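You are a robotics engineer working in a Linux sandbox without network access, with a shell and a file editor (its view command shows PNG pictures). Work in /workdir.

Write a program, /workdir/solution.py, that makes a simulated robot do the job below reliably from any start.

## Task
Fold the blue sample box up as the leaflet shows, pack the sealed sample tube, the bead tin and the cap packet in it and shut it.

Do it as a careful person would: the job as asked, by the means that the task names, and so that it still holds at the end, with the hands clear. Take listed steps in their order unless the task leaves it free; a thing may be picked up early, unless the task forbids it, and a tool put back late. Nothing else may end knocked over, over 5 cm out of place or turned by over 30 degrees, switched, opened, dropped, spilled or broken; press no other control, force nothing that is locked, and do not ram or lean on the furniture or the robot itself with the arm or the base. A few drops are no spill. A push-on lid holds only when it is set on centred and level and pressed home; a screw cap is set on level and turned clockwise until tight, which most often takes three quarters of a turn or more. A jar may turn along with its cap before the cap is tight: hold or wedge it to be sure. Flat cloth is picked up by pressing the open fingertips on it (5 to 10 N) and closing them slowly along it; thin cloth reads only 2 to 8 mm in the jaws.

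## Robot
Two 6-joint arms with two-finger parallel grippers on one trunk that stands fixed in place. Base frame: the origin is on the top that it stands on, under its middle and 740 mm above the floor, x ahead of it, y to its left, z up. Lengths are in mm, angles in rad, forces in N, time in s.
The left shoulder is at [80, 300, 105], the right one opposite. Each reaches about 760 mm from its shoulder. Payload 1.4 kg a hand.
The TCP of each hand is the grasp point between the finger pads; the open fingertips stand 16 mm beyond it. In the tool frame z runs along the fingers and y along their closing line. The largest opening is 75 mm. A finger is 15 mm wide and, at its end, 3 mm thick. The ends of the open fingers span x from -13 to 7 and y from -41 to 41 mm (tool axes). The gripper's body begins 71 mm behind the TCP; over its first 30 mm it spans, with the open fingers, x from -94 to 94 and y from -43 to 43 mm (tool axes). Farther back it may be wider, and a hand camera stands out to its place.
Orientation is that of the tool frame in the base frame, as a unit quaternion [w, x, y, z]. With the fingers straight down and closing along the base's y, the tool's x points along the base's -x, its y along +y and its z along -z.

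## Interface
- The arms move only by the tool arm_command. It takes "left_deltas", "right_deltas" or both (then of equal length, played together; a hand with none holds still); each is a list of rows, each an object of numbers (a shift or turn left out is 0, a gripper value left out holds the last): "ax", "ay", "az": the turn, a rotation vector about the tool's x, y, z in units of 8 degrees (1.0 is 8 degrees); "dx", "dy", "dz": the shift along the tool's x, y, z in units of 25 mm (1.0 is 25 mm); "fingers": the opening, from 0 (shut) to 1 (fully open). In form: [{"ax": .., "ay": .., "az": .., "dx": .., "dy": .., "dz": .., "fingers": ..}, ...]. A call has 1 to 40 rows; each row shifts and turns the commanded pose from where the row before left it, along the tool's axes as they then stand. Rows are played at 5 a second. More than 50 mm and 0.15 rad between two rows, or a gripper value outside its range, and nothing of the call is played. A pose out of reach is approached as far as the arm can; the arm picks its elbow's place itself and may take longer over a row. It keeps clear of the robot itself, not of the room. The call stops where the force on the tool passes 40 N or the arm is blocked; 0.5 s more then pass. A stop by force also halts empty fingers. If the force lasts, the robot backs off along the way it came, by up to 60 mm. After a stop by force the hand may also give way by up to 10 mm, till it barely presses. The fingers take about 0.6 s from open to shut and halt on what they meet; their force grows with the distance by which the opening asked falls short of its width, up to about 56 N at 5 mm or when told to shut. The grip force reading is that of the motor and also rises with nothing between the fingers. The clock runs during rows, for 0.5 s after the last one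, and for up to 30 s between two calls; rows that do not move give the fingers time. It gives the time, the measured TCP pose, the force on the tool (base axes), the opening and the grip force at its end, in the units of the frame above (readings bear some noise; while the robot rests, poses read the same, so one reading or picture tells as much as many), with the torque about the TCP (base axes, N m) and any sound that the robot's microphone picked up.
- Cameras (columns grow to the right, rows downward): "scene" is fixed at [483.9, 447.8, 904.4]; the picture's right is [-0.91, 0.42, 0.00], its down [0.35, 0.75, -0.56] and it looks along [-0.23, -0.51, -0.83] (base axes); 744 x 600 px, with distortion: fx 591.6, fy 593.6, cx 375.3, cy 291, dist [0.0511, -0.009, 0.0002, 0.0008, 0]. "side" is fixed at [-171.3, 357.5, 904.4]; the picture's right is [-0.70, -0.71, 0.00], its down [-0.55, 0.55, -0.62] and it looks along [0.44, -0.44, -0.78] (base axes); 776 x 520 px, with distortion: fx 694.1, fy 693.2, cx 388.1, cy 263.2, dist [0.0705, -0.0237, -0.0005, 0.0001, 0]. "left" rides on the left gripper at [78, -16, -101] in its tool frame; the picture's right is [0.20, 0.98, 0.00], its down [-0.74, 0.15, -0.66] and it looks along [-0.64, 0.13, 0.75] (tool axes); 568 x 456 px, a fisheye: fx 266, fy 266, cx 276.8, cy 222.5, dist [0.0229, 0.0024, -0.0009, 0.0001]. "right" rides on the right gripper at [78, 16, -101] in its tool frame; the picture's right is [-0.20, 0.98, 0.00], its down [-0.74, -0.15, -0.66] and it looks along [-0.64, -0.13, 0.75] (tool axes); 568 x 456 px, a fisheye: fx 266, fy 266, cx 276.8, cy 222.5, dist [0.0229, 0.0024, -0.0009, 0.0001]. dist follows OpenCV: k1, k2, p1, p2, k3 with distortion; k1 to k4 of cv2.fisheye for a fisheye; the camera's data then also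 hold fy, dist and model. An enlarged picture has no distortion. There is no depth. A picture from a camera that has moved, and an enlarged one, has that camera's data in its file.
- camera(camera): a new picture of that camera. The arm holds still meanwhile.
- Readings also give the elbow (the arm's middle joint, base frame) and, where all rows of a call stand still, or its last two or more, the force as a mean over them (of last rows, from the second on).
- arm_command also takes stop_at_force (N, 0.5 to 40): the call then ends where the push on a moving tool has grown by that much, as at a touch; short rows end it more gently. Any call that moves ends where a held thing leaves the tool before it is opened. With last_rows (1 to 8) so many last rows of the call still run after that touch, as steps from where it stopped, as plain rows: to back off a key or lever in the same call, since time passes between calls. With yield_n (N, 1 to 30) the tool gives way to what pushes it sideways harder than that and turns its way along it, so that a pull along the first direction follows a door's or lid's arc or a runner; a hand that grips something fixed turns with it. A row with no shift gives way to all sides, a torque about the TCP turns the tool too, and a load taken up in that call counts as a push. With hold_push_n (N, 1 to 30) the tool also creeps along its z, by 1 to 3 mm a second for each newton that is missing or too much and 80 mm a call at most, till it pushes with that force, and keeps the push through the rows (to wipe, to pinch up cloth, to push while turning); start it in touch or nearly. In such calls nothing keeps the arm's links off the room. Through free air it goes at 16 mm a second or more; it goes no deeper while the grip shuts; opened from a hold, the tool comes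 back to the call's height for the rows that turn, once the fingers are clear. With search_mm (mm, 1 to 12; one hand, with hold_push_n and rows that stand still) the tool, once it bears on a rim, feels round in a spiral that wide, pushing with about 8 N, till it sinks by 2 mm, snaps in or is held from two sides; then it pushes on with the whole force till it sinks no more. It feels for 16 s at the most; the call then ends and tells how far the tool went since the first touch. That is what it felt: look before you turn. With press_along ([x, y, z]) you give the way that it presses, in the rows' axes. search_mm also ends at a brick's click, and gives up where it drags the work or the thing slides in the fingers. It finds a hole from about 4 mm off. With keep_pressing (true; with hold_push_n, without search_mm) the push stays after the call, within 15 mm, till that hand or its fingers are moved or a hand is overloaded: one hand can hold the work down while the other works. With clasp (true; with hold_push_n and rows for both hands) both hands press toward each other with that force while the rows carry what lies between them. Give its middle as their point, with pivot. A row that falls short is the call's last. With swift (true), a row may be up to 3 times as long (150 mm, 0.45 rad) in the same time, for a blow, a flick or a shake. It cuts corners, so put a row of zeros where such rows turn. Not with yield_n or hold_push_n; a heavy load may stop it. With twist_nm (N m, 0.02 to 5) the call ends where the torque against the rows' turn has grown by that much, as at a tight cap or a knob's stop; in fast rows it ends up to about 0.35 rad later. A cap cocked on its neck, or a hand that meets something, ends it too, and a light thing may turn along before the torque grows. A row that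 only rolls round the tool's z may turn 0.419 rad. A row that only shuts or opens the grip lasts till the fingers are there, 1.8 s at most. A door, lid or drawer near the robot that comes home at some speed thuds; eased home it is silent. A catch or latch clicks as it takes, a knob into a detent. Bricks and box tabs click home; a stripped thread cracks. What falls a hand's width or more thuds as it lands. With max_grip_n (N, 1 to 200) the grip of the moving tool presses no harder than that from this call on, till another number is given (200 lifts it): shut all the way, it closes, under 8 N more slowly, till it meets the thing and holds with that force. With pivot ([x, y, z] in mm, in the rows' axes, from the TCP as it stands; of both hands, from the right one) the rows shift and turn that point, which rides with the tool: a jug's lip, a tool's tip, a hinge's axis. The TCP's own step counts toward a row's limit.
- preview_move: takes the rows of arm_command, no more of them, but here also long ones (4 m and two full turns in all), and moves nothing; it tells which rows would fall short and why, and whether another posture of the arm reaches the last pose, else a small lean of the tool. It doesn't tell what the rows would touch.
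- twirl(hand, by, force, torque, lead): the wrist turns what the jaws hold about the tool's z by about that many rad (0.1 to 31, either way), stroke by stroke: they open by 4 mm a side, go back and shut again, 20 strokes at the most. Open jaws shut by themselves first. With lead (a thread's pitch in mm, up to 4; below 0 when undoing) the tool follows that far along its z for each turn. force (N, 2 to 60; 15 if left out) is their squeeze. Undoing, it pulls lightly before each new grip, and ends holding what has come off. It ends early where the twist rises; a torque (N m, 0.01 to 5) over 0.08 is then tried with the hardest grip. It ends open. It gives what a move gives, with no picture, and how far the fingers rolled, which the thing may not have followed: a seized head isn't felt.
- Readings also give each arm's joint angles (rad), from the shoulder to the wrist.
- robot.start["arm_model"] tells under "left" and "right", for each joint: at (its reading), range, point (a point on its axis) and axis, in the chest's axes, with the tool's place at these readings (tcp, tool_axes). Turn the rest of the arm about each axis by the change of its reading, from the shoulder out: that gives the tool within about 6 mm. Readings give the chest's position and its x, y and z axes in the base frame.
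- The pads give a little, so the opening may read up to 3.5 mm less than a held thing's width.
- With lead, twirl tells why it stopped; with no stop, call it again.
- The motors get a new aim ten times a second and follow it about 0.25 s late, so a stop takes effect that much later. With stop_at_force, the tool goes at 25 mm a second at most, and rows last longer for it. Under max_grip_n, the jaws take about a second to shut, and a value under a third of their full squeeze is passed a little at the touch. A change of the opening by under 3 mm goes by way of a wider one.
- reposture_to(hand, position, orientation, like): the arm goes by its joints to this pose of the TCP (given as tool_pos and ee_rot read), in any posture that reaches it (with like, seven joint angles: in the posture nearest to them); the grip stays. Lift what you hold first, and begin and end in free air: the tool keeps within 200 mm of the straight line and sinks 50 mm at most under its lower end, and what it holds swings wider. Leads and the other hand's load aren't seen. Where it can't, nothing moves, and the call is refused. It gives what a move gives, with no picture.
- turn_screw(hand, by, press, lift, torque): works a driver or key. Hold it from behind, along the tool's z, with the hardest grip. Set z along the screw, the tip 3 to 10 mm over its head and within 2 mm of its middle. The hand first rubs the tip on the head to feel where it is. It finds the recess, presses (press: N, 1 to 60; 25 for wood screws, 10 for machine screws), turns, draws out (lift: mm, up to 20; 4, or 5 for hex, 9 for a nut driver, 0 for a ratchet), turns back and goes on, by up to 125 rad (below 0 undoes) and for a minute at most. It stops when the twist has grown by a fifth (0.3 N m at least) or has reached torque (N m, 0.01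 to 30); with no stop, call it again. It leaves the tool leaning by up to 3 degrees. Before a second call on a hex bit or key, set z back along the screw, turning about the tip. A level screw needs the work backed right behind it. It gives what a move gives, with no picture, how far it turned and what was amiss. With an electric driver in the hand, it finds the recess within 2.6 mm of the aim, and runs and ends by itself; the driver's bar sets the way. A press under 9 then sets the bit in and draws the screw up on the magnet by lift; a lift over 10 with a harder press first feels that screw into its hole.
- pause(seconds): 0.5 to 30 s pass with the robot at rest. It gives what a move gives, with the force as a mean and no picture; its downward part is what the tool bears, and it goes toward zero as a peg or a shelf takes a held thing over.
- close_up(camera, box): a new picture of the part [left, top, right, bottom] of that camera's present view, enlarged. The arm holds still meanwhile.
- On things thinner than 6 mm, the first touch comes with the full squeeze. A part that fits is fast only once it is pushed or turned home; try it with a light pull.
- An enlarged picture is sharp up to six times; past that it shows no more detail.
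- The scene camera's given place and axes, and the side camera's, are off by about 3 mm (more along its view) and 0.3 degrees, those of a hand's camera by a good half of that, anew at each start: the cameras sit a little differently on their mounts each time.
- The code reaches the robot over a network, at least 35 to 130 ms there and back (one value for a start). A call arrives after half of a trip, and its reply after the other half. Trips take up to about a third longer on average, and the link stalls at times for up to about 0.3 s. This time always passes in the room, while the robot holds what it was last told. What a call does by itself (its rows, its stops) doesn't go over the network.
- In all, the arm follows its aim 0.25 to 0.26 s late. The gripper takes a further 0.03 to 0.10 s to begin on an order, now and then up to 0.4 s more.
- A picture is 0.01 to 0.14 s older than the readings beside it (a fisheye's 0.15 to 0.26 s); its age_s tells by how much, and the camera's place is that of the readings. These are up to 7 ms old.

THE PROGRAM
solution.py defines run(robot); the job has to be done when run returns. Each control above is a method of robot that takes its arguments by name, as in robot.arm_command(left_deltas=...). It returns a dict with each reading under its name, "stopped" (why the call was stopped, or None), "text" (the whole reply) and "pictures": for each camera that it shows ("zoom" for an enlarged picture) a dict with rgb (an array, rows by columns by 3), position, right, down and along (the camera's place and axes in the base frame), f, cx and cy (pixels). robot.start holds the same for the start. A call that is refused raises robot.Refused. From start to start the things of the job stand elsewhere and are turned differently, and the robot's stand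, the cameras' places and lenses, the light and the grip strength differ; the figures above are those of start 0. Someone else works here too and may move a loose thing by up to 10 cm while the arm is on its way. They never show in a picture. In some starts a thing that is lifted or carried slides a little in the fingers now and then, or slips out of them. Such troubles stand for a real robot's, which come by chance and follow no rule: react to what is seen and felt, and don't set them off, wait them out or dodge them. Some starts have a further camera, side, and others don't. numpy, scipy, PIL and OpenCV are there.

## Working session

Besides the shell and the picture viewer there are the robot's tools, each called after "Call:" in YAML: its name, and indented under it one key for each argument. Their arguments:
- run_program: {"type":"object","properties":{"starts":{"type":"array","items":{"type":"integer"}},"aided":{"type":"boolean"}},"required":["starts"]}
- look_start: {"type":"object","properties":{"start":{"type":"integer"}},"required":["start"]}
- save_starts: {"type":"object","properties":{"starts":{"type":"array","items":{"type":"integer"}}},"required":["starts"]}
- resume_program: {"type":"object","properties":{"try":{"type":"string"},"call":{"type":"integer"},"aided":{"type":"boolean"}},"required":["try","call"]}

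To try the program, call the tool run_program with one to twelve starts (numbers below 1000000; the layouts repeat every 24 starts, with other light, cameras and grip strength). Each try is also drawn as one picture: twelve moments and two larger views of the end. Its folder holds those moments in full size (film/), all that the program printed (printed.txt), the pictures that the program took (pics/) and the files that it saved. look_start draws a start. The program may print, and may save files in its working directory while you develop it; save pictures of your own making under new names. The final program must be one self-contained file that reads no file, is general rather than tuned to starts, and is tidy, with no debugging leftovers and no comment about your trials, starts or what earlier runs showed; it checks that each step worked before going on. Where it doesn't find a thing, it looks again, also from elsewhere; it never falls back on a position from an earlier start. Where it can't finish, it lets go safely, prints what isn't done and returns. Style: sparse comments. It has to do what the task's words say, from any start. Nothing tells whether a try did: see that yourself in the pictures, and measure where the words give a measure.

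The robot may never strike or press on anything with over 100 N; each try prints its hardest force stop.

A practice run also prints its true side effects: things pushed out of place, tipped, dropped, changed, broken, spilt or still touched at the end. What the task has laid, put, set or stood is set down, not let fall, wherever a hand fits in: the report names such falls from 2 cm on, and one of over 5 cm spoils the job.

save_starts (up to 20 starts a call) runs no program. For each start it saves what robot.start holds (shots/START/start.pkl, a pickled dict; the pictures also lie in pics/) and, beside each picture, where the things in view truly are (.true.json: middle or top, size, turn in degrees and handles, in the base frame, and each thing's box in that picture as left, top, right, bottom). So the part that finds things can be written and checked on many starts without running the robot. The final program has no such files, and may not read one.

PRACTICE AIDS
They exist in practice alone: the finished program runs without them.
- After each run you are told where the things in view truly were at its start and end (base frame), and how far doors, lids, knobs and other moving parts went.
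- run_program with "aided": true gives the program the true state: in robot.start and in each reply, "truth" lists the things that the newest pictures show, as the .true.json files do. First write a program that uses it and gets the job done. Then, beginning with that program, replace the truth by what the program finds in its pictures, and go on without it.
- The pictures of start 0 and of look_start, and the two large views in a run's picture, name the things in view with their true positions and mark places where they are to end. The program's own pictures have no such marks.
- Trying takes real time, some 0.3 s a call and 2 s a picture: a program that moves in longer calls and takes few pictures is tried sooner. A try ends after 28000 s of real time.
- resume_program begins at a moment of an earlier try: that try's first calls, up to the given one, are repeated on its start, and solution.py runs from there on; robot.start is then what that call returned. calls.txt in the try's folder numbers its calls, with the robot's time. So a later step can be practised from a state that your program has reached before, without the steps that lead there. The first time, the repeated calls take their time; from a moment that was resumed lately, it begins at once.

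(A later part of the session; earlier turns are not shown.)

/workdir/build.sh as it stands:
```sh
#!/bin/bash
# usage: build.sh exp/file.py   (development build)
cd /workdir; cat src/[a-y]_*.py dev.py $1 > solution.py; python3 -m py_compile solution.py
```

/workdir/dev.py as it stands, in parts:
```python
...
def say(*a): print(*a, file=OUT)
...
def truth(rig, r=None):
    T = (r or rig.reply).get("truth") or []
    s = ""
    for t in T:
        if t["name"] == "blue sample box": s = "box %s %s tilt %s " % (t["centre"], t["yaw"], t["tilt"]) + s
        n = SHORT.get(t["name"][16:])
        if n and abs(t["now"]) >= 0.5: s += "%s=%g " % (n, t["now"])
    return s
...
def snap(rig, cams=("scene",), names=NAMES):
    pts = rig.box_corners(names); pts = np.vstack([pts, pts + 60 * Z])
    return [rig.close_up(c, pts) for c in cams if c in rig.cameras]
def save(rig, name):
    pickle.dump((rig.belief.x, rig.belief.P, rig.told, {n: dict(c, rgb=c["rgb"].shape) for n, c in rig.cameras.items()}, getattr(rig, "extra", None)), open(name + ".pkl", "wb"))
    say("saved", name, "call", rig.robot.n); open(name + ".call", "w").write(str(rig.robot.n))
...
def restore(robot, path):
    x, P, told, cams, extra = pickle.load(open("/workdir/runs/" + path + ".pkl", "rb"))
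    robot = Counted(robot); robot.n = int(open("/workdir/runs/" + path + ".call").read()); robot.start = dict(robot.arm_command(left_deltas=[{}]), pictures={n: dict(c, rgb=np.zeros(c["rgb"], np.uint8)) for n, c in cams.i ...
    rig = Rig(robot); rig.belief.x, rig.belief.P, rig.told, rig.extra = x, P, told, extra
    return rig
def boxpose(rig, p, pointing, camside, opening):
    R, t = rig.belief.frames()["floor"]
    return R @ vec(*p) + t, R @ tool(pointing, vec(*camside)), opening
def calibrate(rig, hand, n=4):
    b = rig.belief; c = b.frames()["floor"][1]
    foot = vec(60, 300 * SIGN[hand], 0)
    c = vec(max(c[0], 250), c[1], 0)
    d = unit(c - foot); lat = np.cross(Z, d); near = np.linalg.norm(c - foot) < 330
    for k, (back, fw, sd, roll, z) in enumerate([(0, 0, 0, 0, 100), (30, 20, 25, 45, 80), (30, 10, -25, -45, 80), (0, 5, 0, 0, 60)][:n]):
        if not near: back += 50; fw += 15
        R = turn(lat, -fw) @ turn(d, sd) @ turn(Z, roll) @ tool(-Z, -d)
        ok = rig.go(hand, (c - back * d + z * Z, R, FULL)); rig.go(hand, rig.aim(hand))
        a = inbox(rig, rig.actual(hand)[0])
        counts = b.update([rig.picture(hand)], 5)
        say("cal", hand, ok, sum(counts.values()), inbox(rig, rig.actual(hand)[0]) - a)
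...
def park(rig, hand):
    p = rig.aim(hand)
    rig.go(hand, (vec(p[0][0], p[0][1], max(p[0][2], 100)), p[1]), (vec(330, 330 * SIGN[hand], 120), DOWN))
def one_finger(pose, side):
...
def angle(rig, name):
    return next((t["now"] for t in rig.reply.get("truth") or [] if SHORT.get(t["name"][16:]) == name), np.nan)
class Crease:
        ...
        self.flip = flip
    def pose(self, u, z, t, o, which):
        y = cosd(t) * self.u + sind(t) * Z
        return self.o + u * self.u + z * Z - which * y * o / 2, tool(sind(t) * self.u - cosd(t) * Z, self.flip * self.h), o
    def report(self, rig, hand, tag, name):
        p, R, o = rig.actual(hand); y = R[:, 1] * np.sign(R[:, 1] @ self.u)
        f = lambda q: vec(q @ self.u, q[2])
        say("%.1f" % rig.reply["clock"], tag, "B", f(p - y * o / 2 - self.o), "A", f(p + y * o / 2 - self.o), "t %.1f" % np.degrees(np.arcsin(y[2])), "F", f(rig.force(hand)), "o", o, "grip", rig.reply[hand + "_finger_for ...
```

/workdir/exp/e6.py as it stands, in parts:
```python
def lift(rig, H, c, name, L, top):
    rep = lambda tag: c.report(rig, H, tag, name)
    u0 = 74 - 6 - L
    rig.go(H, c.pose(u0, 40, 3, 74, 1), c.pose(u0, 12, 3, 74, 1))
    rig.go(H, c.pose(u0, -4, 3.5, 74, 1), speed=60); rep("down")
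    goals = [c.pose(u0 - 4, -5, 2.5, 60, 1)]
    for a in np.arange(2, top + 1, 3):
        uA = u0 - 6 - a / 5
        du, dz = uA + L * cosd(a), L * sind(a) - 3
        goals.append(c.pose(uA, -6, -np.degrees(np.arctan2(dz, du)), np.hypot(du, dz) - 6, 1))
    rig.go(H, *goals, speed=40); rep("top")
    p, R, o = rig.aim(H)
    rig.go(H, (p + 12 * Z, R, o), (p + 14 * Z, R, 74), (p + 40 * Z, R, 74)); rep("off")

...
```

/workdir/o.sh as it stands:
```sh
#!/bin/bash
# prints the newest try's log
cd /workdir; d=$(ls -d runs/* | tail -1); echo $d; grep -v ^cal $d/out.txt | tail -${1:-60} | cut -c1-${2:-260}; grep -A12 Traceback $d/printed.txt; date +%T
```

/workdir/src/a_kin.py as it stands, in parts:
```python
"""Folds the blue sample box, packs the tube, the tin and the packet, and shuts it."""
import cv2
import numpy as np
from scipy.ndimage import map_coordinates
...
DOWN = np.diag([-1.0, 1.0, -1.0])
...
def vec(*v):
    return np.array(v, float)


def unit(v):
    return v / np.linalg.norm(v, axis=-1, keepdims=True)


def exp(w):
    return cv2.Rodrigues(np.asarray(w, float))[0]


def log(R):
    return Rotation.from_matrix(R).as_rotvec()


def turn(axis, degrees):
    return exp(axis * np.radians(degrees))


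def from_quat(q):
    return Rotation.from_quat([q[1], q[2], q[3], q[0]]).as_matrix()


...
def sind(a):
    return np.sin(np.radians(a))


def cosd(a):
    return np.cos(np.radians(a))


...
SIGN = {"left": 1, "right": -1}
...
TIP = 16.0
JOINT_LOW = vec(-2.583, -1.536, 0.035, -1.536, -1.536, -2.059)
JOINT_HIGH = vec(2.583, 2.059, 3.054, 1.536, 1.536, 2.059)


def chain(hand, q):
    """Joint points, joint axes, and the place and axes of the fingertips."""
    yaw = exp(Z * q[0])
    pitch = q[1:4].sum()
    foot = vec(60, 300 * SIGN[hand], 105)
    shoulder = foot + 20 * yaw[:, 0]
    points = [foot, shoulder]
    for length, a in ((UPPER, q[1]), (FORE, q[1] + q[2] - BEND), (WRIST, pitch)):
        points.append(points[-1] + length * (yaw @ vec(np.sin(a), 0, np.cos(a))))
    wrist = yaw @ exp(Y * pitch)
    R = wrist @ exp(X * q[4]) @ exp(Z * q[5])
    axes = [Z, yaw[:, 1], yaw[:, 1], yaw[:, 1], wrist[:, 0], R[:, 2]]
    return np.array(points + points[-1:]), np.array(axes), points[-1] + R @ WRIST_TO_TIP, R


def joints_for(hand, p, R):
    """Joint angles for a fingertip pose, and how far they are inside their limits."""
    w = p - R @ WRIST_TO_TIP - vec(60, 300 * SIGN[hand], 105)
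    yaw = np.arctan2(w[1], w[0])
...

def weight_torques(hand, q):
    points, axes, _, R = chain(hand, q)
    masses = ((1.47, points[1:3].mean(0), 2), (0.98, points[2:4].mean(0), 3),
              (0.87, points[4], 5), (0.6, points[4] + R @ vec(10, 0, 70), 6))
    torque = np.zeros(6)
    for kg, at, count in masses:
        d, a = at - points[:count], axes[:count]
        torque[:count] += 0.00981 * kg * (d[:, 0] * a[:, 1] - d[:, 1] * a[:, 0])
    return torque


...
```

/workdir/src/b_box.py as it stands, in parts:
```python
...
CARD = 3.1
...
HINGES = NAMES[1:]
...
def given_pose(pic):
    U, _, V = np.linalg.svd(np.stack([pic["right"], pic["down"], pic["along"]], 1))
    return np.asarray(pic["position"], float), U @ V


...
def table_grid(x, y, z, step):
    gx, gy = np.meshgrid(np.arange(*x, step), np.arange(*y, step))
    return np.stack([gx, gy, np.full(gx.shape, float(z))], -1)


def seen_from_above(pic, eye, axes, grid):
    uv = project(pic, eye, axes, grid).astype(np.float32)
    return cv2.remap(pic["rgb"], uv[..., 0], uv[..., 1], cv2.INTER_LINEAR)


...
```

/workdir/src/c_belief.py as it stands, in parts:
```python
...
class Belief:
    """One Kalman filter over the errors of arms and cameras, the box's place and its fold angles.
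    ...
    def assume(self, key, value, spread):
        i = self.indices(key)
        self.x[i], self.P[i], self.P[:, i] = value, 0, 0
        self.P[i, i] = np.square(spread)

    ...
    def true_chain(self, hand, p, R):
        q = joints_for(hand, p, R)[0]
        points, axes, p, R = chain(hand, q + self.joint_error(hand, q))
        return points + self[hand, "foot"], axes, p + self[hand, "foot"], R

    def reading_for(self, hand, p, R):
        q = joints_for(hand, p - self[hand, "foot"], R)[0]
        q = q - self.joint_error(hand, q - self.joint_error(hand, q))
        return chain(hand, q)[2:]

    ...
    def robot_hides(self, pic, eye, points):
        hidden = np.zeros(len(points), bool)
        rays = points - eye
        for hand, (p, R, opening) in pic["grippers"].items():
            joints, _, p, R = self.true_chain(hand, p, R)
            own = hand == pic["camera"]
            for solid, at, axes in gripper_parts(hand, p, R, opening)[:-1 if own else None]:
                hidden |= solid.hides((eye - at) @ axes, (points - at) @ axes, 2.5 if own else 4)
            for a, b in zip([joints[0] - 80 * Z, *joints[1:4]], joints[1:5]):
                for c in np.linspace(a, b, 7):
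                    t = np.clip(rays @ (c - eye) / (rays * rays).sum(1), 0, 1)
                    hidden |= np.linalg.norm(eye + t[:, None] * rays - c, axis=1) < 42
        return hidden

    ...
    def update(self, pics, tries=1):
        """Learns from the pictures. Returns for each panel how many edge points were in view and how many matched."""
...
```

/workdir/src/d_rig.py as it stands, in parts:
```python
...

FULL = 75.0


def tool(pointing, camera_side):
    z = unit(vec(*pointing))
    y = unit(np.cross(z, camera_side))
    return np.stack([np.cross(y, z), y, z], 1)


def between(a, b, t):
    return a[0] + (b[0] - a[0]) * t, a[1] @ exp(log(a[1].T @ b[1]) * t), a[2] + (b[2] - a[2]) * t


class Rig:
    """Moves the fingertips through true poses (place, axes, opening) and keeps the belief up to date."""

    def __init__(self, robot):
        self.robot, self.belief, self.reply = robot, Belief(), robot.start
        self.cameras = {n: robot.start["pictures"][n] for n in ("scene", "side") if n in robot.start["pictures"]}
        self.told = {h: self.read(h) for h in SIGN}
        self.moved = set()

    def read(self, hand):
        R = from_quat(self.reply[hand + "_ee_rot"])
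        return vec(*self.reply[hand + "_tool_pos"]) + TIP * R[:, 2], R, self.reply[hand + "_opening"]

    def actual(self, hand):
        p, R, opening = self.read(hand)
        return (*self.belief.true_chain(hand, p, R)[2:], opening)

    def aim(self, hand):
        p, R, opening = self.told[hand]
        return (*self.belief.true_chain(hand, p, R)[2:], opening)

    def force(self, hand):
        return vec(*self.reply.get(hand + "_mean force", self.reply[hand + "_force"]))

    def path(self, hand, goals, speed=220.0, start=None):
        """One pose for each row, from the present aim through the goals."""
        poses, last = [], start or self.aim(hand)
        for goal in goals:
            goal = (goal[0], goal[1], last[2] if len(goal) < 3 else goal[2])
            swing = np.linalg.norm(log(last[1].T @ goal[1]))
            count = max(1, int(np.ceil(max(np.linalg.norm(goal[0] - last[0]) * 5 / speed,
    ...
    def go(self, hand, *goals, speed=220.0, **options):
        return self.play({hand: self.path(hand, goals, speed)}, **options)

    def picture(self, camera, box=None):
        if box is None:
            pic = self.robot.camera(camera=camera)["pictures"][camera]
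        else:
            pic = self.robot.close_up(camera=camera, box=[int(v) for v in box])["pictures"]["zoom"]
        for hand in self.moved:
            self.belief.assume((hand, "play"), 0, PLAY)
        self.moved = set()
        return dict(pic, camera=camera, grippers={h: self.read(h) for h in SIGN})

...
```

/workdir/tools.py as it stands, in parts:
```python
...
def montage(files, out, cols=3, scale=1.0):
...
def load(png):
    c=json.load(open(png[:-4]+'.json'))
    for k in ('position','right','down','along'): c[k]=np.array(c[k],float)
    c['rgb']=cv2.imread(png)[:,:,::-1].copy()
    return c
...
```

```bash
cd /workdir && ./o.sh 70 | sed 's/tilt 0//'
```

```text
runs/019_start21
seen [386 378] [ 226.3 -154.9  123.1] 3.8039575514847748 [225.0, -158.0, 2.0] 123.0
50.0 down B [-47.2  -1.4] A [25.7  2.7] t 3.2 F [ 3.3 23.4] o 73.0 grip 0.1 box [225.0, -158.0, 2.0] 123.0  side-=4.4   
50.9 top B [-46.8  -0.6] A [18.6  2.3] t 2.5 F [0.8 3.5] o 65.5 grip 0.1 box [224.0, -157.0, 2.0] 123.0  side-=4.9  stopped in row 2 (right hand): the force on the tool passed its limit at 40 N (the readings are from after the stop); the commanded pose i
52.1 off B [-49.8  38.9] A [24.3 41.8] t 2.2 F [-0.6 -1.2] o 74.2 grip 0.0 box [220.0, -153.0, 2.0] 124.0  side-=6.4   
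seen [407 398] [ 220.9 -149.9  123.6] 5.926157148416783 [220.0, -153.0, 2.0] 124.0
54.0 beside B [-45.2   2.4] A [ 4.3 36.8] t 34.8 F [-0.4  0.5] o 60.3 grip 0.0 box [220.0, -153.0, 2.0] 124.0  side-=6.4   
55.1 under B [-27.9   1.7] A [12.8 29.9] t 34.8 F [-1.7  1.5] o 49.6 grip 0.0 box [212.0, -144.0, 2.0] 125.0  side-=6.1   
56.0 in B [-17.    2.8] A [ 3.3 17. ] t 35.0 F [ 0.3 -0.1] o 24.8 grip 0.0 box [204.0, -134.0, 2.0] 126.0  side-=6   
57.4 in B [-7.5  3.6] A [-0.6  6.8] t 25.3 F [-0.3  0.2] o 7.6 grip 0.2 box [197.0, -126.0, 2.0] 127.0  side-=5.8   
59.3 pinched B [-0.2  7. ] A [-0.2  7. ] t 15.1 F [-0.4 -0.3] o 0.0 grip 42.7 box [195.0, -122.0, 2.0] 126.0  side-=4.5   
saved state call 51
60.5 top B [1.8 8.1] A [1.8 8.1] t -4.8 F [-0.4  0. ] o 0.0 grip 43.2 box [195.0, -122.0, 2.0] 126.0  side-=4.5   
62.5 free B [-30.    2.4] A [28.3 18.1] t 15.1 F [ 0.1 -0.5] o 60.4 grip 0.0 box [195.0, -122.0, 2.0] 126.0  side-=4.5   
64.1 pinched B [-0.6  7.7] A [-0.6  7.7] t 15.1 F [0.3 0.8] o 0.0 grip 43.8 box [195.0, -122.0, 2.0] 126.0  side-=4.5   
65.3 top B [1.5 7.6] A [1.5 7.6] t -4.9 F [-0.1  0.1] o 0.0 grip 42.6 box [195.0, -122.0, 2.0] 126.0  side-=4.5   
80.9 held B [1.7 7.7] A [1.7 7.7] t -4.9 F [ 0. -0.] o 0.0 grip 42.8 box [195.0, -122.0, 2.0] 126.0  side-=4.5   
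82.9 free B [-29.9   2. ] A [28.5 17.4] t 14.8 F [-0.2 -0.1] o 60.4 grip 0.0 box [195.0, -122.0, 2.0] 126.0  side-=4.5   
84.5 pinched B [-0.2  7.5] A [-0.2  7.5] t 15.1 F [-0.3  0.3] o 0.0 grip 43.0 box [195.0, -122.0, 2.0] 126.0  side-=4.5   
85.6 top B [1.8 8.3] A [1.8 8.3] t -4.9 F [-0.3 -0.5] o 0.0 grip 43.4 box [195.0, -122.0, 2.0] 126.0  side-=4.5   
116.2 held B [1.8 8.4] A [1.8 8.4] t -4.9 F [ 0. -0.] o 0.0 grip 43.1 box [195.0, -122.0, 2.0] 126.0  side-=4.5   
118.2 free B [-29.9   3.1] A [28.2 18.4] t 14.8 F [ 0.3 -0.2] o 60.1 grip 0.1 box [195.0, -122.0, 2.0] 126.0  side-=4.5   
119.8 pinched B [-0.2  8.3] A [-0.2  8.3] t 15.3 F [-0.   0.3] o 0.0 grip 40.4 box [195.0, -122.0, 2.0] 126.0  side-=4.5   
13:25:55
```

```bash
cd /workdir && python3 - <<'EOF'
s=open('exp/e6.py').read()
s=s.replace("c.pose(u0, -4, 3.5, 74, 1)","c.pose(u0, -1, 3.5, 74, 1)").replace("c.pose(u0 - 4, -5, 2.5, 60, 1)","c.pose(u0 - 4, -2, 2.5, 60, 1)").replace("c.pose(uA, -6,","c.pose(uA, max(-5.5, -2 - a / 2),")
s=s.replace("    t = 35\n","    t = 35\n    if angle(rig, name) < 10: return\n")
open('exp/e6.py','w').write(s)
EOF
./build.sh exp/e6.py
```

```text
(no output)
```

Call:
resume_program:
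  try: "018_start21"
  call: 39
  aided: true

```text
start 21: the program ran to its end; ended at 56 s after 7 calls; force stops 0; side effects: none; picture: runs/020_start21/film.png
truly, at the start (base frame, mm): blue sample box middle [225.0, -154.0, 2.0], turned 123.0 degrees; sealed sample tube middle [193.0, 187.0, 21.0], turned 81.0 degrees; blue sample box inside top [224.0, -155.0, 3.0], turned 123.0 degrees; bead tin middle [281.0, 131.0, 18.0], turned 81.0 degrees; cap packet middle [294.0, 214.0, 18.0], turned 85.0 degrees; blue sample box left front ear middle [359.0, -191.0, 2.0], turned to -0.0 degrees (shut 90.0, open 0.0); blue sample box left side middle [281.0, -241.0, 2.0], turned to 0.0 degrees (shut 90.0, open 0.0); blue sample box left back ear middle [205.0, -290.0, 2.0], turned to 0.0 degrees (shut 90.0, open 0.0); sample board middle [243.0, 179.0, 7.0], turned 81.0 degrees; blue sample box front wall middle [301.0, -105.0, 2.0], turned to -0.0 degrees (shut 90.0, open 0.0); blue sample box wall top middle [322.0, -92.0, 2.0], turned to -0.0 degrees (shut 90.0, open 0.0); blue sample box inner wall middle [343.0, -78.0, 2.0], turned to 0.0 degrees (shut 90.0, open 0.0); blue sample box back wall middle [149.0, -204.0, 2.0], turned to -0.0 degrees (shut 90.0, open 0.0); blue sample box left lid wing middle [125.0, -330.0, 2.0], turned to 0.0 degrees (shut 90.0, open 0.0); blue sample box right front ear middle [247.0, -18.0, 2.0], turned to -0.0 degrees (shut 90.0, open 0.0); blue sample box lid middle [77.0, -250.0, 2.0], turned to 0.0 degrees (shut 90.0, open 0.0)
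truly, at the end (base frame, mm): blue sample box middle [218.0, -153.0, 2.0], turned 124.0 degrees; sealed sample tube middle [193.0, 187.0, 21.0], turned 81.0 degrees; blue sample box inside top [217.0, -154.0, 3.0], turned 124.0 degrees; bead tin middle [281.0, 131.0, 18.0], turned 81.0 degrees; cap packet middle [294.0, 214.0, 18.0], turned 85.0 degrees; blue sample box left side middle [276.0, -238.0, 5.0], turned to 9.3 degrees (shut 90.0, open 0.0); blue sample box left back ear middle [201.0, -288.0, 5.0], turned to 0.4 degrees (shut 90.0, open 0.0); blue sample box left front ear middle [353.0, -186.0, 5.0], turned to 0.0 degrees (shut 90.0, open 0.0); blue sample box front wall middle [294.0, -102.0, 2.0], turned to 0.4 degrees (shut 90.0, open 0.0); blue sample box back wall middle [143.0, -204.0, 2.0], turned to 0.0 degrees (shut 90.0, open 0.0); blue sample box wall top middle [314.0, -88.0, 2.0], turned to -0.0 degrees (shut 90.0, open 0.0); blue sample box inner wall middle [334.0, -74.0, 2.0], turned to -0.0 degrees (shut 90.0, open 0.0); blue sample box left lid wing middle [122.0, -330.0, 2.0], turned to 0.1 degrees (shut 90.0, open 0.0); blue sample box right side middle [161.0, -67.0, 2.0], turned to 0.1 degrees (shut 90.0, open 0.0); blue sample box lid middle [72.0, -252.0, 2.0], turned to -0.0 degrees (shut 90.0, open 0.0); sample board middle [243.0, 179.0, 7.0], turned 81.0 degrees
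truly, parts that move: blue sample box left front ear turns from 90 (shut) to 0 (open) degrees: -0 at the start, -0 to -0 on the way, 0 at the end; blue sample box left side turns from 90 (shut) to 0 (open) degrees: 0 at the start, 0 to 9.3 on the way, 9.3 at the end; blue sample box left back ear turns from 90 (shut) to 0 (open) degrees: 0 at the start, 0 to 0.4 on the way, 0.4 at the end; blue sample box front wall turns from 90 (shut) to 0 (open) degrees: -0 at the start, -0 to 0.4 on the way, 0.4 at the end; blue sample box wall top turns from 90 (shut) to 0 (open) degrees: -0 at the start, -0 to -0 on the way, -0 at the end; blue sample box inner wall turns from 90 (shut) to 0 (open) degrees: 0 at the start, 0 to 0 on the way, -0 at the end; blue sample box back wall turns from 90 (shut) to 0 (open) degrees: -0 at the start, -0 to 0.2 on the way, 0 at the end; blue sample box left lid wing turns from 90 (shut) to 0 (open) degrees: 0 at the start, 0 to 0.1 on the way, 0.1 at the end
```

```bash
cd /workdir && ./o.sh 70 | sed 's/tilt 0//'
```

```text
runs/020_start21
seen [386 378] [ 226.3 -154.9  123.1] 3.8040104021801198 [225.0, -158.0, 2.0] 123.0
50.0 down B [-47.5  -0.8] A [25.7  3.4] t 3.3 F [ 2.  15.1] o 73.3 grip 0.1 box [225.0, -158.0, 2.0] 123.0  side-=4.4   
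54.3 top B [-28.2  26.5] A [7. 3.] t -33.8 F [ 8.3 20.2] o 42.3 grip 0.1 box [224.0, -157.0, 2.0] 123.0  side-=9.3   
55.5 off B [-40.8  66.5] A [21.4 25.7] t -33.2 F [-0.6 -1.3] o 74.4 grip 0.0 box [218.0, -153.0, 2.0] 124.0  side-=9.3   
seen [379 371] [ 219.6 -150.2  124.1] 8.674569535173054 [218.0, -153.0, 2.0] 124.0
13:27:32
```

```bash
cd /workdir && cat > exp/e7.py <<'EOF'
def run(robot):
    rig = restore(robot, "020_start21/state") if False else restore(robot, "009_start21/state"); b = rig.belief; H = "right"
    L = []
    def rec():
        p, R, _ = rig.told[H]
        L.append((joints_for(H, p, R)[0], joints_for(H, *rig.read(H)[:2])[0], rig.reply[H + "_force"], rig.reply[H + "_ft_torque"]))
    P = lambda p, z=-Z, x=(0, 1, 0), o=0: boxpose(rig, p, z, x, o)
    for z in ((0, 0, -1), (0.6, 0, -1), (0, -0.5, -1)):
        rig.go(H, P((-150, 0, 30), z), P((-150, 0, 8), z)); rec()
        for d in ((0, 0, -3), (0, 0, -6), (12, 0, -6), (-12, 0, -6), (0, 0, -6), (0, 12, -6), (0, -12, -6), (0, 0, -3)):
            d = vec(*d) * (1, 1, 1)
            rig.go(H, P(vec(-150, 0, 0) + d * (0.6 if z[0] or z[1] else 1), z), speed=60); rec()
        p, R, o = P((-150, 0, -4), z)
        for a in (12, -12):
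            rig.go(H, (p, R @ turn(Z, a), o)); rec()
        rig.go(H, P((-150, 0, 20), z)); rec()
    pickle.dump(L, open("stiff.pkl", "wb"))
EOF
./build.sh exp/e7.py
```

```text
(no output)
```

Call:
resume_program:
  try: "009_start21"
  call: 25

```text
start 21: the program ran to its end; ended at 68 s after 37 calls; force stops 0; side effects: none; picture: runs/021_start21/film.png
truly, at the start (base frame, mm): blue sample box middle [225.0, -154.0, 2.0], turned 123.0 degrees; sealed sample tube middle [193.0, 187.0, 21.0], turned 81.0 degrees; blue sample box inside top [224.0, -155.0, 3.0], turned 123.0 degrees; bead tin middle [281.0, 131.0, 18.0], turned 81.0 degrees; cap packet middle [294.0, 214.0, 18.0], turned 85.0 degrees; blue sample box left front ear middle [359.0, -191.0, 2.0], turned to -0.0 degrees (shut 90.0, open 0.0); blue sample box left side middle [281.0, -241.0, 2.0], turned to 0.0 degrees (shut 90.0, open 0.0); blue sample box left back ear middle [205.0, -290.0, 2.0], turned to 0.0 degrees (shut 90.0, open 0.0); sample board middle [243.0, 179.0, 7.0], turned 81.0 degrees; blue sample box front wall middle [301.0, -105.0, 2.0], turned to -0.0 degrees (shut 90.0, open 0.0); blue sample box wall top middle [322.0, -92.0, 2.0], turned to -0.0 degrees (shut 90.0, open 0.0); blue sample box inner wall middle [343.0, -78.0, 2.0], turned to 0.0 degrees (shut 90.0, open 0.0); blue sample box back wall middle [149.0, -204.0, 2.0], turned to -0.0 degrees (shut 90.0, open 0.0); blue sample box left lid wing middle [125.0, -330.0, 2.0], turned to 0.0 degrees (shut 90.0, open 0.0); blue sample box right front ear middle [247.0, -18.0, 2.0], turned to -0.0 degrees (shut 90.0, open 0.0); blue sample box lid middle [77.0, -250.0, 2.0], turned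 to 0.0 degrees (shut 90.0, open 0.0)
truly, at the end (base frame, mm): blue sample box middle [225.0, -154.0, 2.0], turned 123.0 degrees; sealed sample tube middle [193.0, 187.0, 21.0], turned 81.0 degrees; blue sample box inside top [224.0, -155.0, 3.0], turned 123.0 degrees; bead tin middle [281.0, 131.0, 18.0], turned 81.0 degrees; cap packet middle [294.0, 214.0, 18.0], turned 85.0 degrees; blue sample box left side middle [281.0, -241.0, 2.0], turned to 0.0 degrees (shut 90.0, open 0.0); blue sample box left back ear middle [205.0, -290.0, 2.0], turned to 0.0 degrees (shut 90.0, open 0.0); blue sample box left front ear middle [359.0, -191.0, 2.0], turned to -0.0 degrees (shut 90.0, open 0.0); blue sample box back wall middle [149.0, -204.0, 2.0], turned to -0.0 degrees (shut 90.0, open 0.0); blue sample box front wall middle [301.0, -105.0, 2.0], turned to -0.0 degrees (shut 90.0, open 0.0); blue sample box left lid wing middle [125.0, -330.0, 2.0], turned to 0.0 degrees (shut 90.0, open 0.0); blue sample box wall top middle [322.0, -92.0, 2.0], turned to -0.0 degrees (shut 90.0, open 0.0); blue sample box inner wall middle [343.0, -78.0, 2.0], turned to 0.0 degrees (shut 90.0, open 0.0); sample board middle [243.0, 179.0, 7.0], turned 81.0 degrees; blue sample box lid middle [77.0, -250.0, 2.0], turned to 0.0 degrees (shut 90.0, open 0.0); blue sample box right side middle [169.0, -68.0, 2.0], turned to 0.0 degrees (shut 90.0, open 0.0)
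truly, parts that move: blue sample box left front ear turns from 90 (shut) to 0 (open) degrees: -0 at the start, -0 to -0 on the way, -0 at the end; blue sample box left side turns from 90 (shut) to 0 (open) degrees: 0 at the start, 0 to 0 on the way, 0 at the end; blue sample box left back ear turns from 90 (shut) to 0 (open) degrees: 0 at the start, 0 to 0 on the way, 0 at the end; blue sample box front wall turns from 90 (shut) to 0 (open) degrees: -0 at the start, -0 to -0 on the way, -0 at the end; blue sample box wall top turns from 90 (shut) to 0 (open) degrees: -0 at the start, -0 to -0 on the way, -0 at the end; blue sample box inner wall turns from 90 (shut) to 0 (open) degrees: 0 at the start, 0 to 0 on the way, 0 at the end; blue sample box back wall turns from 90 (shut) to 0 (open) degrees: -0 at the start, -0 to -0 on the way, -0 at the end; blue sample box left lid wing turns from 90 (shut) to 0 (open) degrees: 0 at the start, 0 to 0 on the way, 0 at the end
```

```bash
cd /workdir && cat > tmp/t2.py <<'EOF'
exec(open('src/a_kin.py').read())
import pickle, glob
np.set_printoptions(precision=2, suppress=True, linewidth=200)
L = pickle.load(open(sorted(glob.glob('runs/*/stiff.pkl'))[-1], 'rb'))
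D, T = [], []
for qt, q, F, M in L:
    pts, ax, tip, R = chain('right', q); tcp = tip - 16 * R[:, 2]
    tau = np.array([ax[k] @ (np.cross((tcp - pts[k]) / 1000, F) + M) for k in range(6)])
    D.append(q - qt); T.append(tau); print(np.degrees(q - qt), tau, F)
D, T = np.array(D), np.array(T)
for k in range(6):
    c = np.polyfit(D[:, k], T[:, k], 1); print(k, c, np.std(np.polyval(c, D[:, k]) - T[:, k]))
EOF
python3 tmp/t2.py
```

```text
[-0.05 -0.59  0.35  0.13  0.17  0.25] [-0.03 -0.08  0.08  0.17 -0.01  0.05] [-0.5, 0.0, 0.6]
[-0.02 -0.74  0.29  0.34  0.17  0.28] [ 0.15 -1.43 -1.14  0.32 -0.02 -0.  ] [0.0, 0.5, 6.4]
[ 0.05 -0.82 -0.1   1.03  0.31  0.36] [ 0.15 -3.36 -2.58  0.87  0.12  0.11] [-0.2, 0.8, 15.3]
[-0.25 -0.54 -0.43  0.43  2.71 -0.62] [-0.6  -3.42 -3.09  0.29  0.64 -0.06] [1.6, -2.1, 14.3]
[ 0.34 -0.51 -0.35  2.41 -1.81  1.  ] [ 0.98 -4.07 -2.89  1.11 -0.47  0.18] [-1.1, 3.8, 18.0]
[-0.09 -0.36 -0.67  1.66 -0.07  0.2 ] [ 0.21 -3.65 -3.33  0.29  0.08  0.03] [1.6, 1.0, 15.1]
[ 0.1  -0.58 -0.75 -0.29 -0.6   0.62] [ 1.1  -4.91 -5.02  0.09 -0.42  0.13] [3.1, 4.7, 20.8]
[-0.29 -0.46 -0.05  3.11  0.84 -0.26] [-0.32 -2.49 -1.37  1.    0.35  0.01] [-1.5, -1.4, 11.3]
[-0.1  -0.25 -0.14  0.83  0.37  0.06] [ 0.24 -2.22 -1.96  0.26  0.01 -0.  ] [0.7, 0.9, 9.4]
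[-0.1  -0.1  -0.43  1.17  0.04 -0.18] [ 0.28 -1.94 -1.41  0.49 -0.09  0.  ] [-0.4, 0.9, 8.5]
[ 0.03 -0.09 -0.51  1.09  0.5   0.59] [ 0.27 -2.67 -2.21  0.43 -0.05  0.13] [0.1, 1.4, 11.5]
[ 0.23  0.02  0.34 -0.37  0.31 -0.07] [ 0.09  0.16 -0.13 -0.27 -0.11 -0.02] [0.9, 0.4, -1.0]
[-0.13  0.01 -0.25  0.33  0.32  0.09] [ 0.34  0.08  0.06 -0.02 -0.18  0.06] [0.1, 1.4, -0.3]
[-0.06 -0.04 -0.37  0.48  0.3   0.16] [-0.11 -0.53 -0.49  0.04 -0.03 -0.03] [0.8, -0.5, 1.9]
[ 0.05 -0.23 -0.47  0.74  0.28  0.16] [-0.48 -1.79 -1.26  0.53  0.03  0.04] [1.4, -2.0, 7.1]
[-0.34 -0.57 -0.61  0.26  1.13 -0.25] [-1.59 -4.13 -4.15  0.18  0.28 -0.05] [7.4, -6.3, 15.2]
[ 0.02 -0.04 -0.08  1.   -0.61  0.75] [ 0.51 -0.26  0.39  0.59 -0.31  0.11] [-1.6, 1.9, 1.8]
[-0.19 -0.05 -0.62  0.94  0.03  0.04] [-0.98 -2.38 -2.54 -0.01  0.11  0.03] [5.0, -3.6, 8.5]
[-0.03 -0.52 -0.52 -0.26 -0.82  0.52] [-0.64 -3.25 -3.59 -0.13 -0.39  0.09] [7.3, -2.2, 11.6]
[-0.19 -0.29 -0.03  1.45  1.27 -0.11] [-0.98 -1.12 -0.43  0.62  0.49 -0.04] [-0.7, -4.0, 4.8]
[ 0.09 -0.12 -0.34  0.37  0.6   0.44] [-0.55 -1.34 -1.47 -0.06  0.1  -0.  ] [2.9, -2.1, 4.7]
[ 0.01 -0.28 -0.49  0.96 -0.08 -0.01] [-0.23 -1.74 -1.44  0.31 -0.25  0.08] [2.4, -0.8, 6.5]
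[ 0.02 -0.14 -0.59  1.25  0.11  0.84] [-0.94 -2.42 -2.47  0.05  0.23  0.01] [4.4, -3.6, 8.8]
[ 0.09  0.06 -0.    0.03 -0.12  0.18] [ 0.07  0.09  0.02 -0.06 -0.04 -0.  ] [0.1, 0.3, -0.4]
[ 0.39 -0.12 -0.37  0.43  0.16  0.22] [-0.13 -0.13 -0.27 -0.09  0.06 -0.01] [0.4, -0.5, 0.6]
[ 0.29 -0.37 -0.71  1.14  0.19  0.23] [-0.38 -2.57 -2.09  0.47  0.06  0.02] [-4.6, -2.0, 13.6]
[ 0.14 -0.6  -0.68  1.42  0.03  0.11] [-0.18 -3.78 -3.43  0.43 -0.2   0.1 ] [-5.3, -1.2, 19.8]
[-0.27 -0.47 -0.84  0.77  0.87 -0.5 ] [-0.68 -3.57 -3.45  0.18  0.21 -0.06] [-4.4, -3.4, 18.3]
[-0.   -0.58 -0.68  2.12 -1.34  1.  ] [ 0.14 -3.75 -3.21  0.56 -0.49  0.16] [-5.6, 0.1, 19.6]
[-0.08 -0.33 -0.84  1.42 -0.43  0.29] [-0.45 -3.83 -3.43  0.45 -0.06  0.06] [-5.5, -2.4, 20.0]
[ 0.22 -0.2  -0.73 -0.32 -0.67  0.86] [ 0.   -3.14 -3.1   0.07 -0.34  0.09] [-3.6, -0.3, 15.9]
[-0.19 -0.71 -0.58  2.8   0.42  0.09] [-0.62 -4.83 -3.66  1.15  0.08  0.08] [-9.1, -3.4, 26.0]
[ 0.11 -0.34 -0.63  1.06  0.01  0.69] [-0.23 -3.34 -3.31  0.12 -0.14  0.09] [-3.5, -1.1, 16.9]
[-0.23 -0.31 -0.81  1.3  -0.46 -0.33] [-0.09 -3.77 -3.17  0.59 -0.4   0.13] [-5.7, -0.9, 19.7]
[-0.04 -0.22 -0.85  1.42 -0.5   0.84] [-0.37 -3.89 -3.41  0.51 -0.06  0.14] [-6.3, -1.9, 20.6]
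[ 0.01  0.32 -0.01 -0.11 -0.16 -0.14] [-0.17  0.12  0.17  0.04  0.11 -0.02] [-0.1, -0.7, -0.5]
0 [83.2  -0.15] 0.4648848928682079
1 [222.4   -1.17] 1.1537167853117858
2 [189.05  -0.74] 0.9200602053630897
3 [19.68  0.01] 0.19171996010794073
4 [16.89 -0.06] 0.1231955588730125
5 [6.22 0.02] 0.04745406490327389
```

```bash
cd /workdir && python3 - <<'EOF'
s=open('src/a_kin.py').read()
s=s.replace('''import cv2
''','''from typing import NamedTuple

import cv2
''',1)
s=s.replace('''JOINT_HIGH = vec(2.583, 2.059, 3.054, 1.536, 1.536, 2.059)
''','''JOINT_HIGH = vec(2.583, 2.059, 3.054, 1.536, 1.536, 2.059)
STIFFNESS = vec(220, 240, 240, 19, 16, 9) * 1000
FULL = 75.0


class Pose(NamedTuple):
    """Place and axes of the fingertips, their opening, and the force and moment that they exert."""
    p: np.ndarray
    R: np.ndarray
    opening: float
    load: np.ndarray = np.zeros(6)

    def shifted(self, by):
        return self._replace(p=self.p + by)

    def opened(self, opening):
        return self._replace(opening=opening)

    def pushing(self, force, at=None):
        return self._replace(load=np.r_[force, np.cross((self.p if at is None else at) - self.p, force)])
''')
s=s.replace('''def weight_torques''','''def leaning(hand, pose):
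    """The pose to command so that the soft joints exert the pose's load."""
    if not pose.load.any():
        return pose
    q = joints_for(hand, pose.p, pose.R)[0]
    points, axes, tip, _ = chain(hand, q)
    torque = (axes * (np.cross(tip - points, pose.load[:3]) + pose.load[3:])).sum(1)
    return Pose(*chain(hand, q + torque / STIFFNESS)[2:], pose.opening)


def weight_torques''')
open('src/a_kin.py','w').write(s)
s=open('src/d_rig.py').read()
i=s.index("FULL = 75.0"); j=s.index("    def picture")
s=s[:i]+'''def tool(pointing, camera_side):
    z = unit(vec(*pointing))
    y = unit(np.cross(z, camera_side))
    return np.stack([np.cross(y, z), y, z], 1)


def between(a, b, t):
    return Pose(a.p + (b.p - a.p) * t, a.R @ exp(log(a.R.T @ b.R) * t), a.opening + (b.opening - a.opening) * t,
                a.load + (b.load - a.load) * t)


class Rig:
    """Moves the fingertips through true poses and keeps the belief up to date."""

    def __init__(self, robot):
        self.robot, self.belief, self.reply = robot, Belief(), robot.start
        self.cameras = {n: robot.start["pictures"][n] for n in ("scene", "side") if n in robot.start["pictures"]}
        self.told = {h: self.read(h) for h in SIGN}
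        self.moved = set()

    def read(self, hand):
        R = from_quat(self.reply[hand + "_ee_rot"])
        return Pose(vec(*self.reply[hand + "_tool_pos"]) + TIP * R[:, 2], R, self.reply[hand + "_opening"])

    def truly(self, hand, pose):
        return Pose(*self.belief.true_chain(hand, pose.p, pose.R)[2:], pose.opening, pose.load)

    def actual(self, hand):
        return self.truly(hand, self.read(hand))

    def aim(self, hand):
        return self.truly(hand, self.told[hand])

    def force(self, hand):
        return vec(*self.reply[hand + "_force"])

    def path(self, hand, goals, speed=220.0, start=None):
        """One pose for each row, from the present aim through the goals."""
        poses, last = [], start or self.aim(hand)
        for goal in goals:
            swing = np.linalg.norm(log(last.R.T @ goal.R))
            count = max(1, int(np.ceil(max(np.linalg.norm(goal.p - last.p) * 5 / speed,
                                           swing / min(0.125, speed / 500),
                                           np.abs(goal.load - last.load)[:3].max() / 8) - 1e-6)))
            poses += [between(last, goal, (k + 1) / count) for k in range(count)]
            last = goal
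        return poses

    def row(self, hand, pose):
        told = Pose(*self.belief.reading_for(hand, pose.p, pose.R), pose.opening, pose.load)
        old, new = leaning(hand, self.told[hand]), leaning(hand, told)
        self.told[hand] = told
        shift = old.R.T @ (new.p - TIP * new.R[:, 2] - old.p + TIP * old.R[:, 2]) / 25
        values = [*shift, *np.degrees(log(old.R.T @ new.R)) / 8, np.clip(pose.opening / FULL, 0, 1)]
        return dict(zip(("dx", "dy", "dz", "ax", "ay", "az", "fingers"), map(float, values)))

    def play(self, paths, **options):
        """Plays lists of poses, one for each hand. True if all of it was played."""
        count = max(map(len, paths.values()))
        for first in range(0, count, 40):
            rows = {hand + "_deltas": [self.row(hand, poses[min(k, len(poses) - 1)])
                                       for k in range(first, min(count, first + 40))] for hand, poses in paths.items()}
            self.reply = self.robot.arm_command(**rows, **options)
            self.moved |= set(paths)
            if self.reply["stopped"] or "out of reach" in self.reply["text"]:
                for hand in paths:
                    self.told[hand] = self.read(hand)
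                return False
        return True

    def go(self, hand, *goals, speed=220.0, **options):
        return self.play({hand: self.path(hand, goals, speed)}, **options)

    def wait(self, seconds):
        self.reply = self.robot.pause(seconds=float(np.clip(seconds, 0.5, 30)))

'''+s[j:]
open('src/d_rig.py','w').write(s)
s=open('src/c_belief.py').read()
s=s.replace('for hand, (p, R, opening) in pic["grippers"].items():','for hand, (p, R, opening, _) in pic["grippers"].items():')
open('src/c_belief.py','w').write(s)
s=open('dev.py').read()
s=s.replace("rig.belief.x, rig.belief.P, rig.told, rig.extra = x, P, told, extra","rig.belief.x, rig.belief.P, rig.told, rig.extra = x, P, {h: Pose(*t) for h, t in told.items()}, extra")
s=s.replace("rig.belief.P, rig.told, {","rig.belief.P, {h: tuple(t) for h, t in rig.told.items()}, {")
s=s.replace("return R @ vec(*p) + t, R @ tool(pointing, vec(*camside)), opening","return Pose(R @ vec(*p) + t, R @ tool(pointing, vec(*camside)), opening)")
s=s.replace("rig.go(hand, (c - back * d + z * Z, R, FULL))","rig.go(hand, Pose(c - back * d + z * Z, R, FULL))")
s=s.replace("rig.go(hand, (vec(p[0][0], p[0][1], max(p[0][2], 100)), p[1]), (vec(330, 330 * SIGN[hand], 120), DOWN))","rig.go(hand, Pose(vec(p[0][0], p[0][1], max(p[0][2], 100)), p[1], p[2]), Pose(vec(330, 330 * SIGN[hand], 120), DOWN, p[2]))")
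s=s.replace("return self.o + u * self.u + z * Z - which * y * o / 2, tool(sind(t) * self.u - cosd(t) * Z, self.flip * self.h), o","at = self.o + u * self.u + z * Z\n        return Pose(at - which * y * o / 2, tool(sind(t) * self.u - cosd(t) * Z, self.flip * self.h), o).pushing(F[0] * self.u + F[1] * Z, at)")
s=s.replace("def pose(self, u, z, t, o, which):","def pose(self, u, z, t, o, which, F=(0, 0)):")
s=s.replace("p, R, o = rig.actual(hand); y =","p, R, o, _ = rig.actual(hand); y =")
s+='''
def relocate(rig, *names, cams=("scene",)):
    b = rig.belief
    T = [t for t in rig.reply["truth"] if t["name"] == "blue sample box"][0]
    b.assume("place", [*T["centre"][:2], T["yaw"]], [4, 4, 1.5])
    for name in HINGES:
        if np.isfinite(angle(rig, name)): b.assume(name, angle(rig, name), 3 if name in names else 0.5)
    n = b.update(snap(rig, cams), 2); say("seen", sum(n.values()), b["place"], [round(b[name], 1) for name in names], truth(rig))
'''
open('dev.py','w').write(s)
EOF
cat > exp/e6.py <<'EOF'
def lift(rig, H, c, name, L, top):
    rep = lambda tag: c.report(rig, H, tag, name)
    u0 = 74 - 6 - L
    rig.go(H, c.pose(u0, 40, 3, 74, 1), c.pose(u0, 12, 3, 74, 1))
    rig.go(H, c.pose(u0, 3, 3.5, 74, 1), c.pose(u0, 2.5, 3.5, 74, 1, (0, -12)), speed=60); rep("down")
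    goals = [c.pose(u0 - 4, 2, 2.5, 60, 1, (2, -16))]
    for a in np.arange(2, top + 1, 3):
        uA = u0 - 6 - a / 6
        du, dz = uA + L * cosd(a), L * sind(a) - 3
        goals.append(c.pose(uA, 1.5, -np.degrees(np.arctan2(dz, du)), np.hypot(du, dz) - 6, 1, (4, -min(23, 16 + a))))
    rig.go(H, *goals, speed=40); rep("top")
    p, R, o, _ = rig.aim(H)
    rig.go(H, Pose(p + 5 * Z, R, o), Pose(p + 8 * Z, R, 74), Pose(p + 40 * Z, R, 74)); rep("off")

def run(robot):
    rig = restore(robot, "009_start21/state"); b = rig.belief; H = "right"; name = "side-"; L = 42.3
    for k in range(2):
        c = Crease(rig, name, 0)
        lift(rig, H, c, name, L, 47)
        relocate(rig, name)
        if angle(rig, name) > 15: break
    else: return
    c = Crease(rig, name, 0)
    save(rig, "state")
    rep = lambda tag: c.report(rig, H, tag, name)
    t = 35
    rig.go(H, c.pose(-50, 30, t, 60, -1), c.pose(-46, 2, t, 60, -1)); rep("beside")
    rig.go(H, c.pose(-33, 2, t, 50, -1), speed=60); rep("under")
    rig.go(H, c.pose(-20, 3, t, 25, -1), speed=30); rep("in")
    rig.go(H, c.pose(-8, 4, t - 10, 8, -1), speed=30); rep("in")
    def held(a, r=7): return c.pose(-r * cosd(a), CARD / 2 + r * sind(a), 90 - a, 0, 0)
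    rig.go(H, held(75), held(75), held(75), speed=30); rep("pinched")
    save(rig, "state2")
    if angle(rig, name) < 45: return
    for top, hold in ((95, 0), (95, 15), (95, 30)):
        rig.go(H, held(top)); rep("top")
        if hold: rig.wait(hold); rep("held")
        free = held(65).shifted(8 * Z).opened(60)
        rig.go(H, held(65), free, free, free, free); rep("free")
        rig.go(H, held(75), held(75), held(75), held(75), held(75), speed=30); rep("pinched")
    snap(rig, ("scene",), ["side-"])
EOF
./build.sh exp/e6.py
```

```text
(no output)
```

Call:
resume_program:
  try: "009_start21"
  call: 25
  aided: true

```text
start 21: the program ran to its end; ended at 57 s after 16 calls; force stops 0; side effects: sample box left side is still touched; picture: runs/022_start21/film.png
truly, at the start (base frame, mm): blue sample box middle [225.0, -154.0, 2.0], turned 123.0 degrees; sealed sample tube middle [193.0, 187.0, 21.0], turned 81.0 degrees; blue sample box inside top [224.0, -155.0, 3.0], turned 123.0 degrees; bead tin middle [281.0, 131.0, 18.0], turned 81.0 degrees; cap packet middle [294.0, 214.0, 18.0], turned 85.0 degrees; blue sample box left front ear middle [359.0, -191.0, 2.0], turned to -0.0 degrees (shut 90.0, open 0.0); blue sample box left side middle [281.0, -241.0, 2.0], turned to 0.0 degrees (shut 90.0, open 0.0); blue sample box left back ear middle [205.0, -290.0, 2.0], turned to 0.0 degrees (shut 90.0, open 0.0); sample board middle [243.0, 179.0, 7.0], turned 81.0 degrees; blue sample box front wall middle [301.0, -105.0, 2.0], turned to -0.0 degrees (shut 90.0, open 0.0); blue sample box wall top middle [322.0, -92.0, 2.0], turned to -0.0 degrees (shut 90.0, open 0.0); blue sample box inner wall middle [343.0, -78.0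, 2.0], turned to 0.0 degrees (shut 90.0, open 0.0); blue sample box back wall middle [149.0, -204.0, 2.0], turned to -0.0 degrees (shut 90.0, open 0.0); blue sample box left lid wing middle [125.0, -330.0, 2.0], turned to 0.0 degrees (shut 90.0, open 0.0); blue sample box right front ear middle [247.0, -18.0, 2.0], turned to -0.0 degrees (shut 90.0, open 0.0); blue sample box lid middle [77.0, -250.0, 2.0], turned to 0.0 degrees (shut 90.0, open 0.0)
truly, at the end (base frame, mm): blue sample box middle [200.0, -124.0, 2.0], turned 124.0 degrees; sealed sample tube middle [193.0, 187.0, 21.0], turned 81.0 degrees; blue sample box inside top [199.0, -125.0, 3.0], turned 124.0 degrees; bead tin middle [281.0, 131.0, 18.0], turned 81.0 degrees; cap packet middle [294.0, 214.0, 18.0], turned 85.0 degrees; blue sample box left side middle [254.0, -205.0, 16.0], turned to 40.8 degrees (shut 90.0, open 0.0); blue sample box left back ear middle [179.0, -255.0, 16.0], turned to 0.9 degrees (shut 90.0, open 0.0); blue sample box left front ear middle [332.0, -154.0, 16.0], turned to 0.6 degrees (shut 90.0, open 0.0); blue sample box back wall middle [125.0, -174.0, 2.0], turned to 0.2 degrees (shut 90.0, open 0.0); blue sample box front wall middle [276.0, -74.0, 2.0], turned to 0.5 degrees (shut 90.0, open 0.0); blue sample box wall top middle [297.0, -60.0, 2.0], turned to -0.0 degrees (shut 90.0, open 0.0); blue sample box left lid wing middle [103.0, -300.0, 2.0], turned to 0.1 degrees (shut 90.0, open 0.0); blue sample box inner wall middle [317.0, -46.0, 2.0], turned to -0.0 degrees (shut 90.0, open 0.0); blue sample box lid middle [53.0, -221.0, 2.0], turned to -0.0 degrees (shut 90.0, open 0.0); sample board middle [243.0, 179.0, 7.0], turned 81.0 degrees; blue sample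 box right side middle [143.0, -38.0, 2.0], turned to 0.1 degrees (shut 90.0, open 0.0)
truly, parts that move: blue sample box left front ear turns from 90 (shut) to 0 (open) degrees: -0 at the start, -0 to 0.6 on the way, 0.6 at the end; blue sample box left side turns from 90 (shut) to 0 (open) degrees: 0 at the start, 0 to 46 on the way, 40.8 at the end; blue sample box left back ear turns from 90 (shut) to 0 (open) degrees: 0 at the start, 0 to 0.9 on the way, 0.9 at the end; blue sample box front wall turns from 90 (shut) to 0 (open) degrees: -0 at the start, -0 to 0.9 on the way, 0.5 at the end; blue sample box wall top turns from 90 (shut) to 0 (open) degrees: -0 at the start, -0 to -0 on the way, -0 at the end; blue sample box inner wall turns from 90 (shut) to 0 (open) degrees: 0 at the start, 0 to 0 on the way, -0 at the end; blue sample box back wall turns from 90 (shut) to 0 (open) degrees: -0 at the start, -0 to 0.2 on the way, 0.2 at the end; blue sample box left lid wing turns from 90 (shut) to 0 (open) degrees: 0 at the start, 0 to 0.1 on the way, 0.1 at the end
```

```bash
cd /workdir && ./o.sh 70 | sed 's/tilt 0//'
```

```text
runs/022_start21
33.5 down B [-50.6  -0.9] A [23.8  2.7] t 2.8 F [ 4.5 18.6] o 74.5 grip 0.1 box [225.0, -154.0, 2.0] 123.0    
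38.0 top B [-22.5  26.7] A [15.4  0.6] t -34.5 F [ 0.6 30.2] o 46.0 grip 0.1 box [225.0, -154.0, 2.0] 123.0  side-=0.9   
39.6 off B [-37.7  75.3] A [23.  33.2] t -34.8 F [-0.7 -1.3] o 73.8 grip 0.0 box [224.0, -153.0, 2.0] 123.0  side-=0.9   
seen [383 375] [ 224.9 -151.3  122.9] [np.float64(0.4)] box [224.0, -153.0, 2.0] 123.0  side-=0.9 
43.0 down B [-49.8  -0.8] A [23.4  2.5] t 2.6 F [ 4.4 17.7] o 73.3 grip 0.0 box [224.0, -153.0, 2.0] 123.0  side-=0.9   
47.0 top B [-25.3  27.7] A [12.   1.5] t -35.1 F [-1.2 26.2] o 45.6 grip 5.5 box [223.0, -152.0, 2.0] 123.0  side-=46 hind-=0.9 fore-=0.6 front=0.9   
48.6 off B [-37.3  74.3] A [23.6 32. ] t -34.8 F [-0.8 -0.4] o 74.1 grip 0.2 box [219.0, -150.0, 2.0] 123.0  side-=18.9 hind-=0.9 fore-=0.6 front=0.7   
seen [380 373] [ 219.7 -148.2  123.4] [np.float64(18.6)] box [219.0, -150.0, 2.0] 123.0  side-=18.9 hind-=0.9 fore-=0.6 front=0.7 
saved state call 36
52.0 beside B [-45.3   3.1] A [ 4.  37.5] t 34.9 F [1.1 0.4] o 60.1 grip 0.0 box [219.0, -150.0, 2.0] 123.0  side-=18.9 hind-=0.9 fore-=0.6 front=0.7   
53.4 under B [-32.8   1.3] A [ 8.3 30. ] t 35.0 F [-0.2  0.1] o 50.1 grip 0.0 box [219.0, -150.0, 2.0] 123.0  side-=18.9 hind-=0.9 fore-=0.6 front=0.7   
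54.3 in B [-20.    4.2] A [ 0.7 18.5] t 34.8 F [ 0.2 -0.5] o 25.1 grip 0.2 box [210.0, -139.0, 2.0] 124.0  side-=18.9 hind-=0.9 fore-=0.6 front=0.6   
55.5 in B [-2.3  8.7] A [ 6.9 13.4] t 27.1 F [-2.2  8. ] o 10.3 grip 25.8 box [200.0, -124.0, 2.0] 124.0  side-=26.6 hind-=0.9 fore-=0.6 front=0.5   
57.1 pinched B [ 2.8 16.1] A [10.9 18.6] t 17.6 F [-5.2 22.3] o 8.5 grip 53.6 box [200.0, -124.0, 2.0] 124.0  side-=40.8 hind-=0.9 fore-=0.6 front=0.5   
saved state2 call 41
13:39:38
```

```bash
cd /workdir && cat > tmp/t3.py <<'EOF'
import sys; sys.path.insert(0,'.')
for f in ('a_kin','b_box'): exec(open('src/%s.py'%f).read())
import pickle, json, tools
ims=[]
for s in range(24):
    S=pickle.load(open('shots/%d/start.pkl'%s,'rb'))
    grid=table_grid((-200,700),(-700,700),0,3.4)
    out=None
    for cam in ('side','scene'):
        p=S['pictures'][cam]
        im=seen_from_above(p,*given_pose(p),grid)
        out=im if out is None else np.where(im.sum(2,keepdims=True)>0,im,out)
    out=np.ascontiguousarray(out.transpose(1,0,2)[::-1,::-1,::-1])
    px=lambda x,y:(int((700-y)/3.4),int((700-x)/3.4))
    for x,y in ((0,0),(60,300),(60,-300)): cv2.circle(out,px(x,y),6,(0,255,255),1)
    for x in (200,400): cv2.line(out,px(x,700),px(x,650),(0,0,255),1)
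    cv2.putText(out,str(s),(3,16),0,0.6,(0,255,255),2)
    ims.append(out)
tools.montage(ims,'tmp/layouts.png',4,1.0)
EOF
python3 tmp/t3.py
```

```text
(no output)
```

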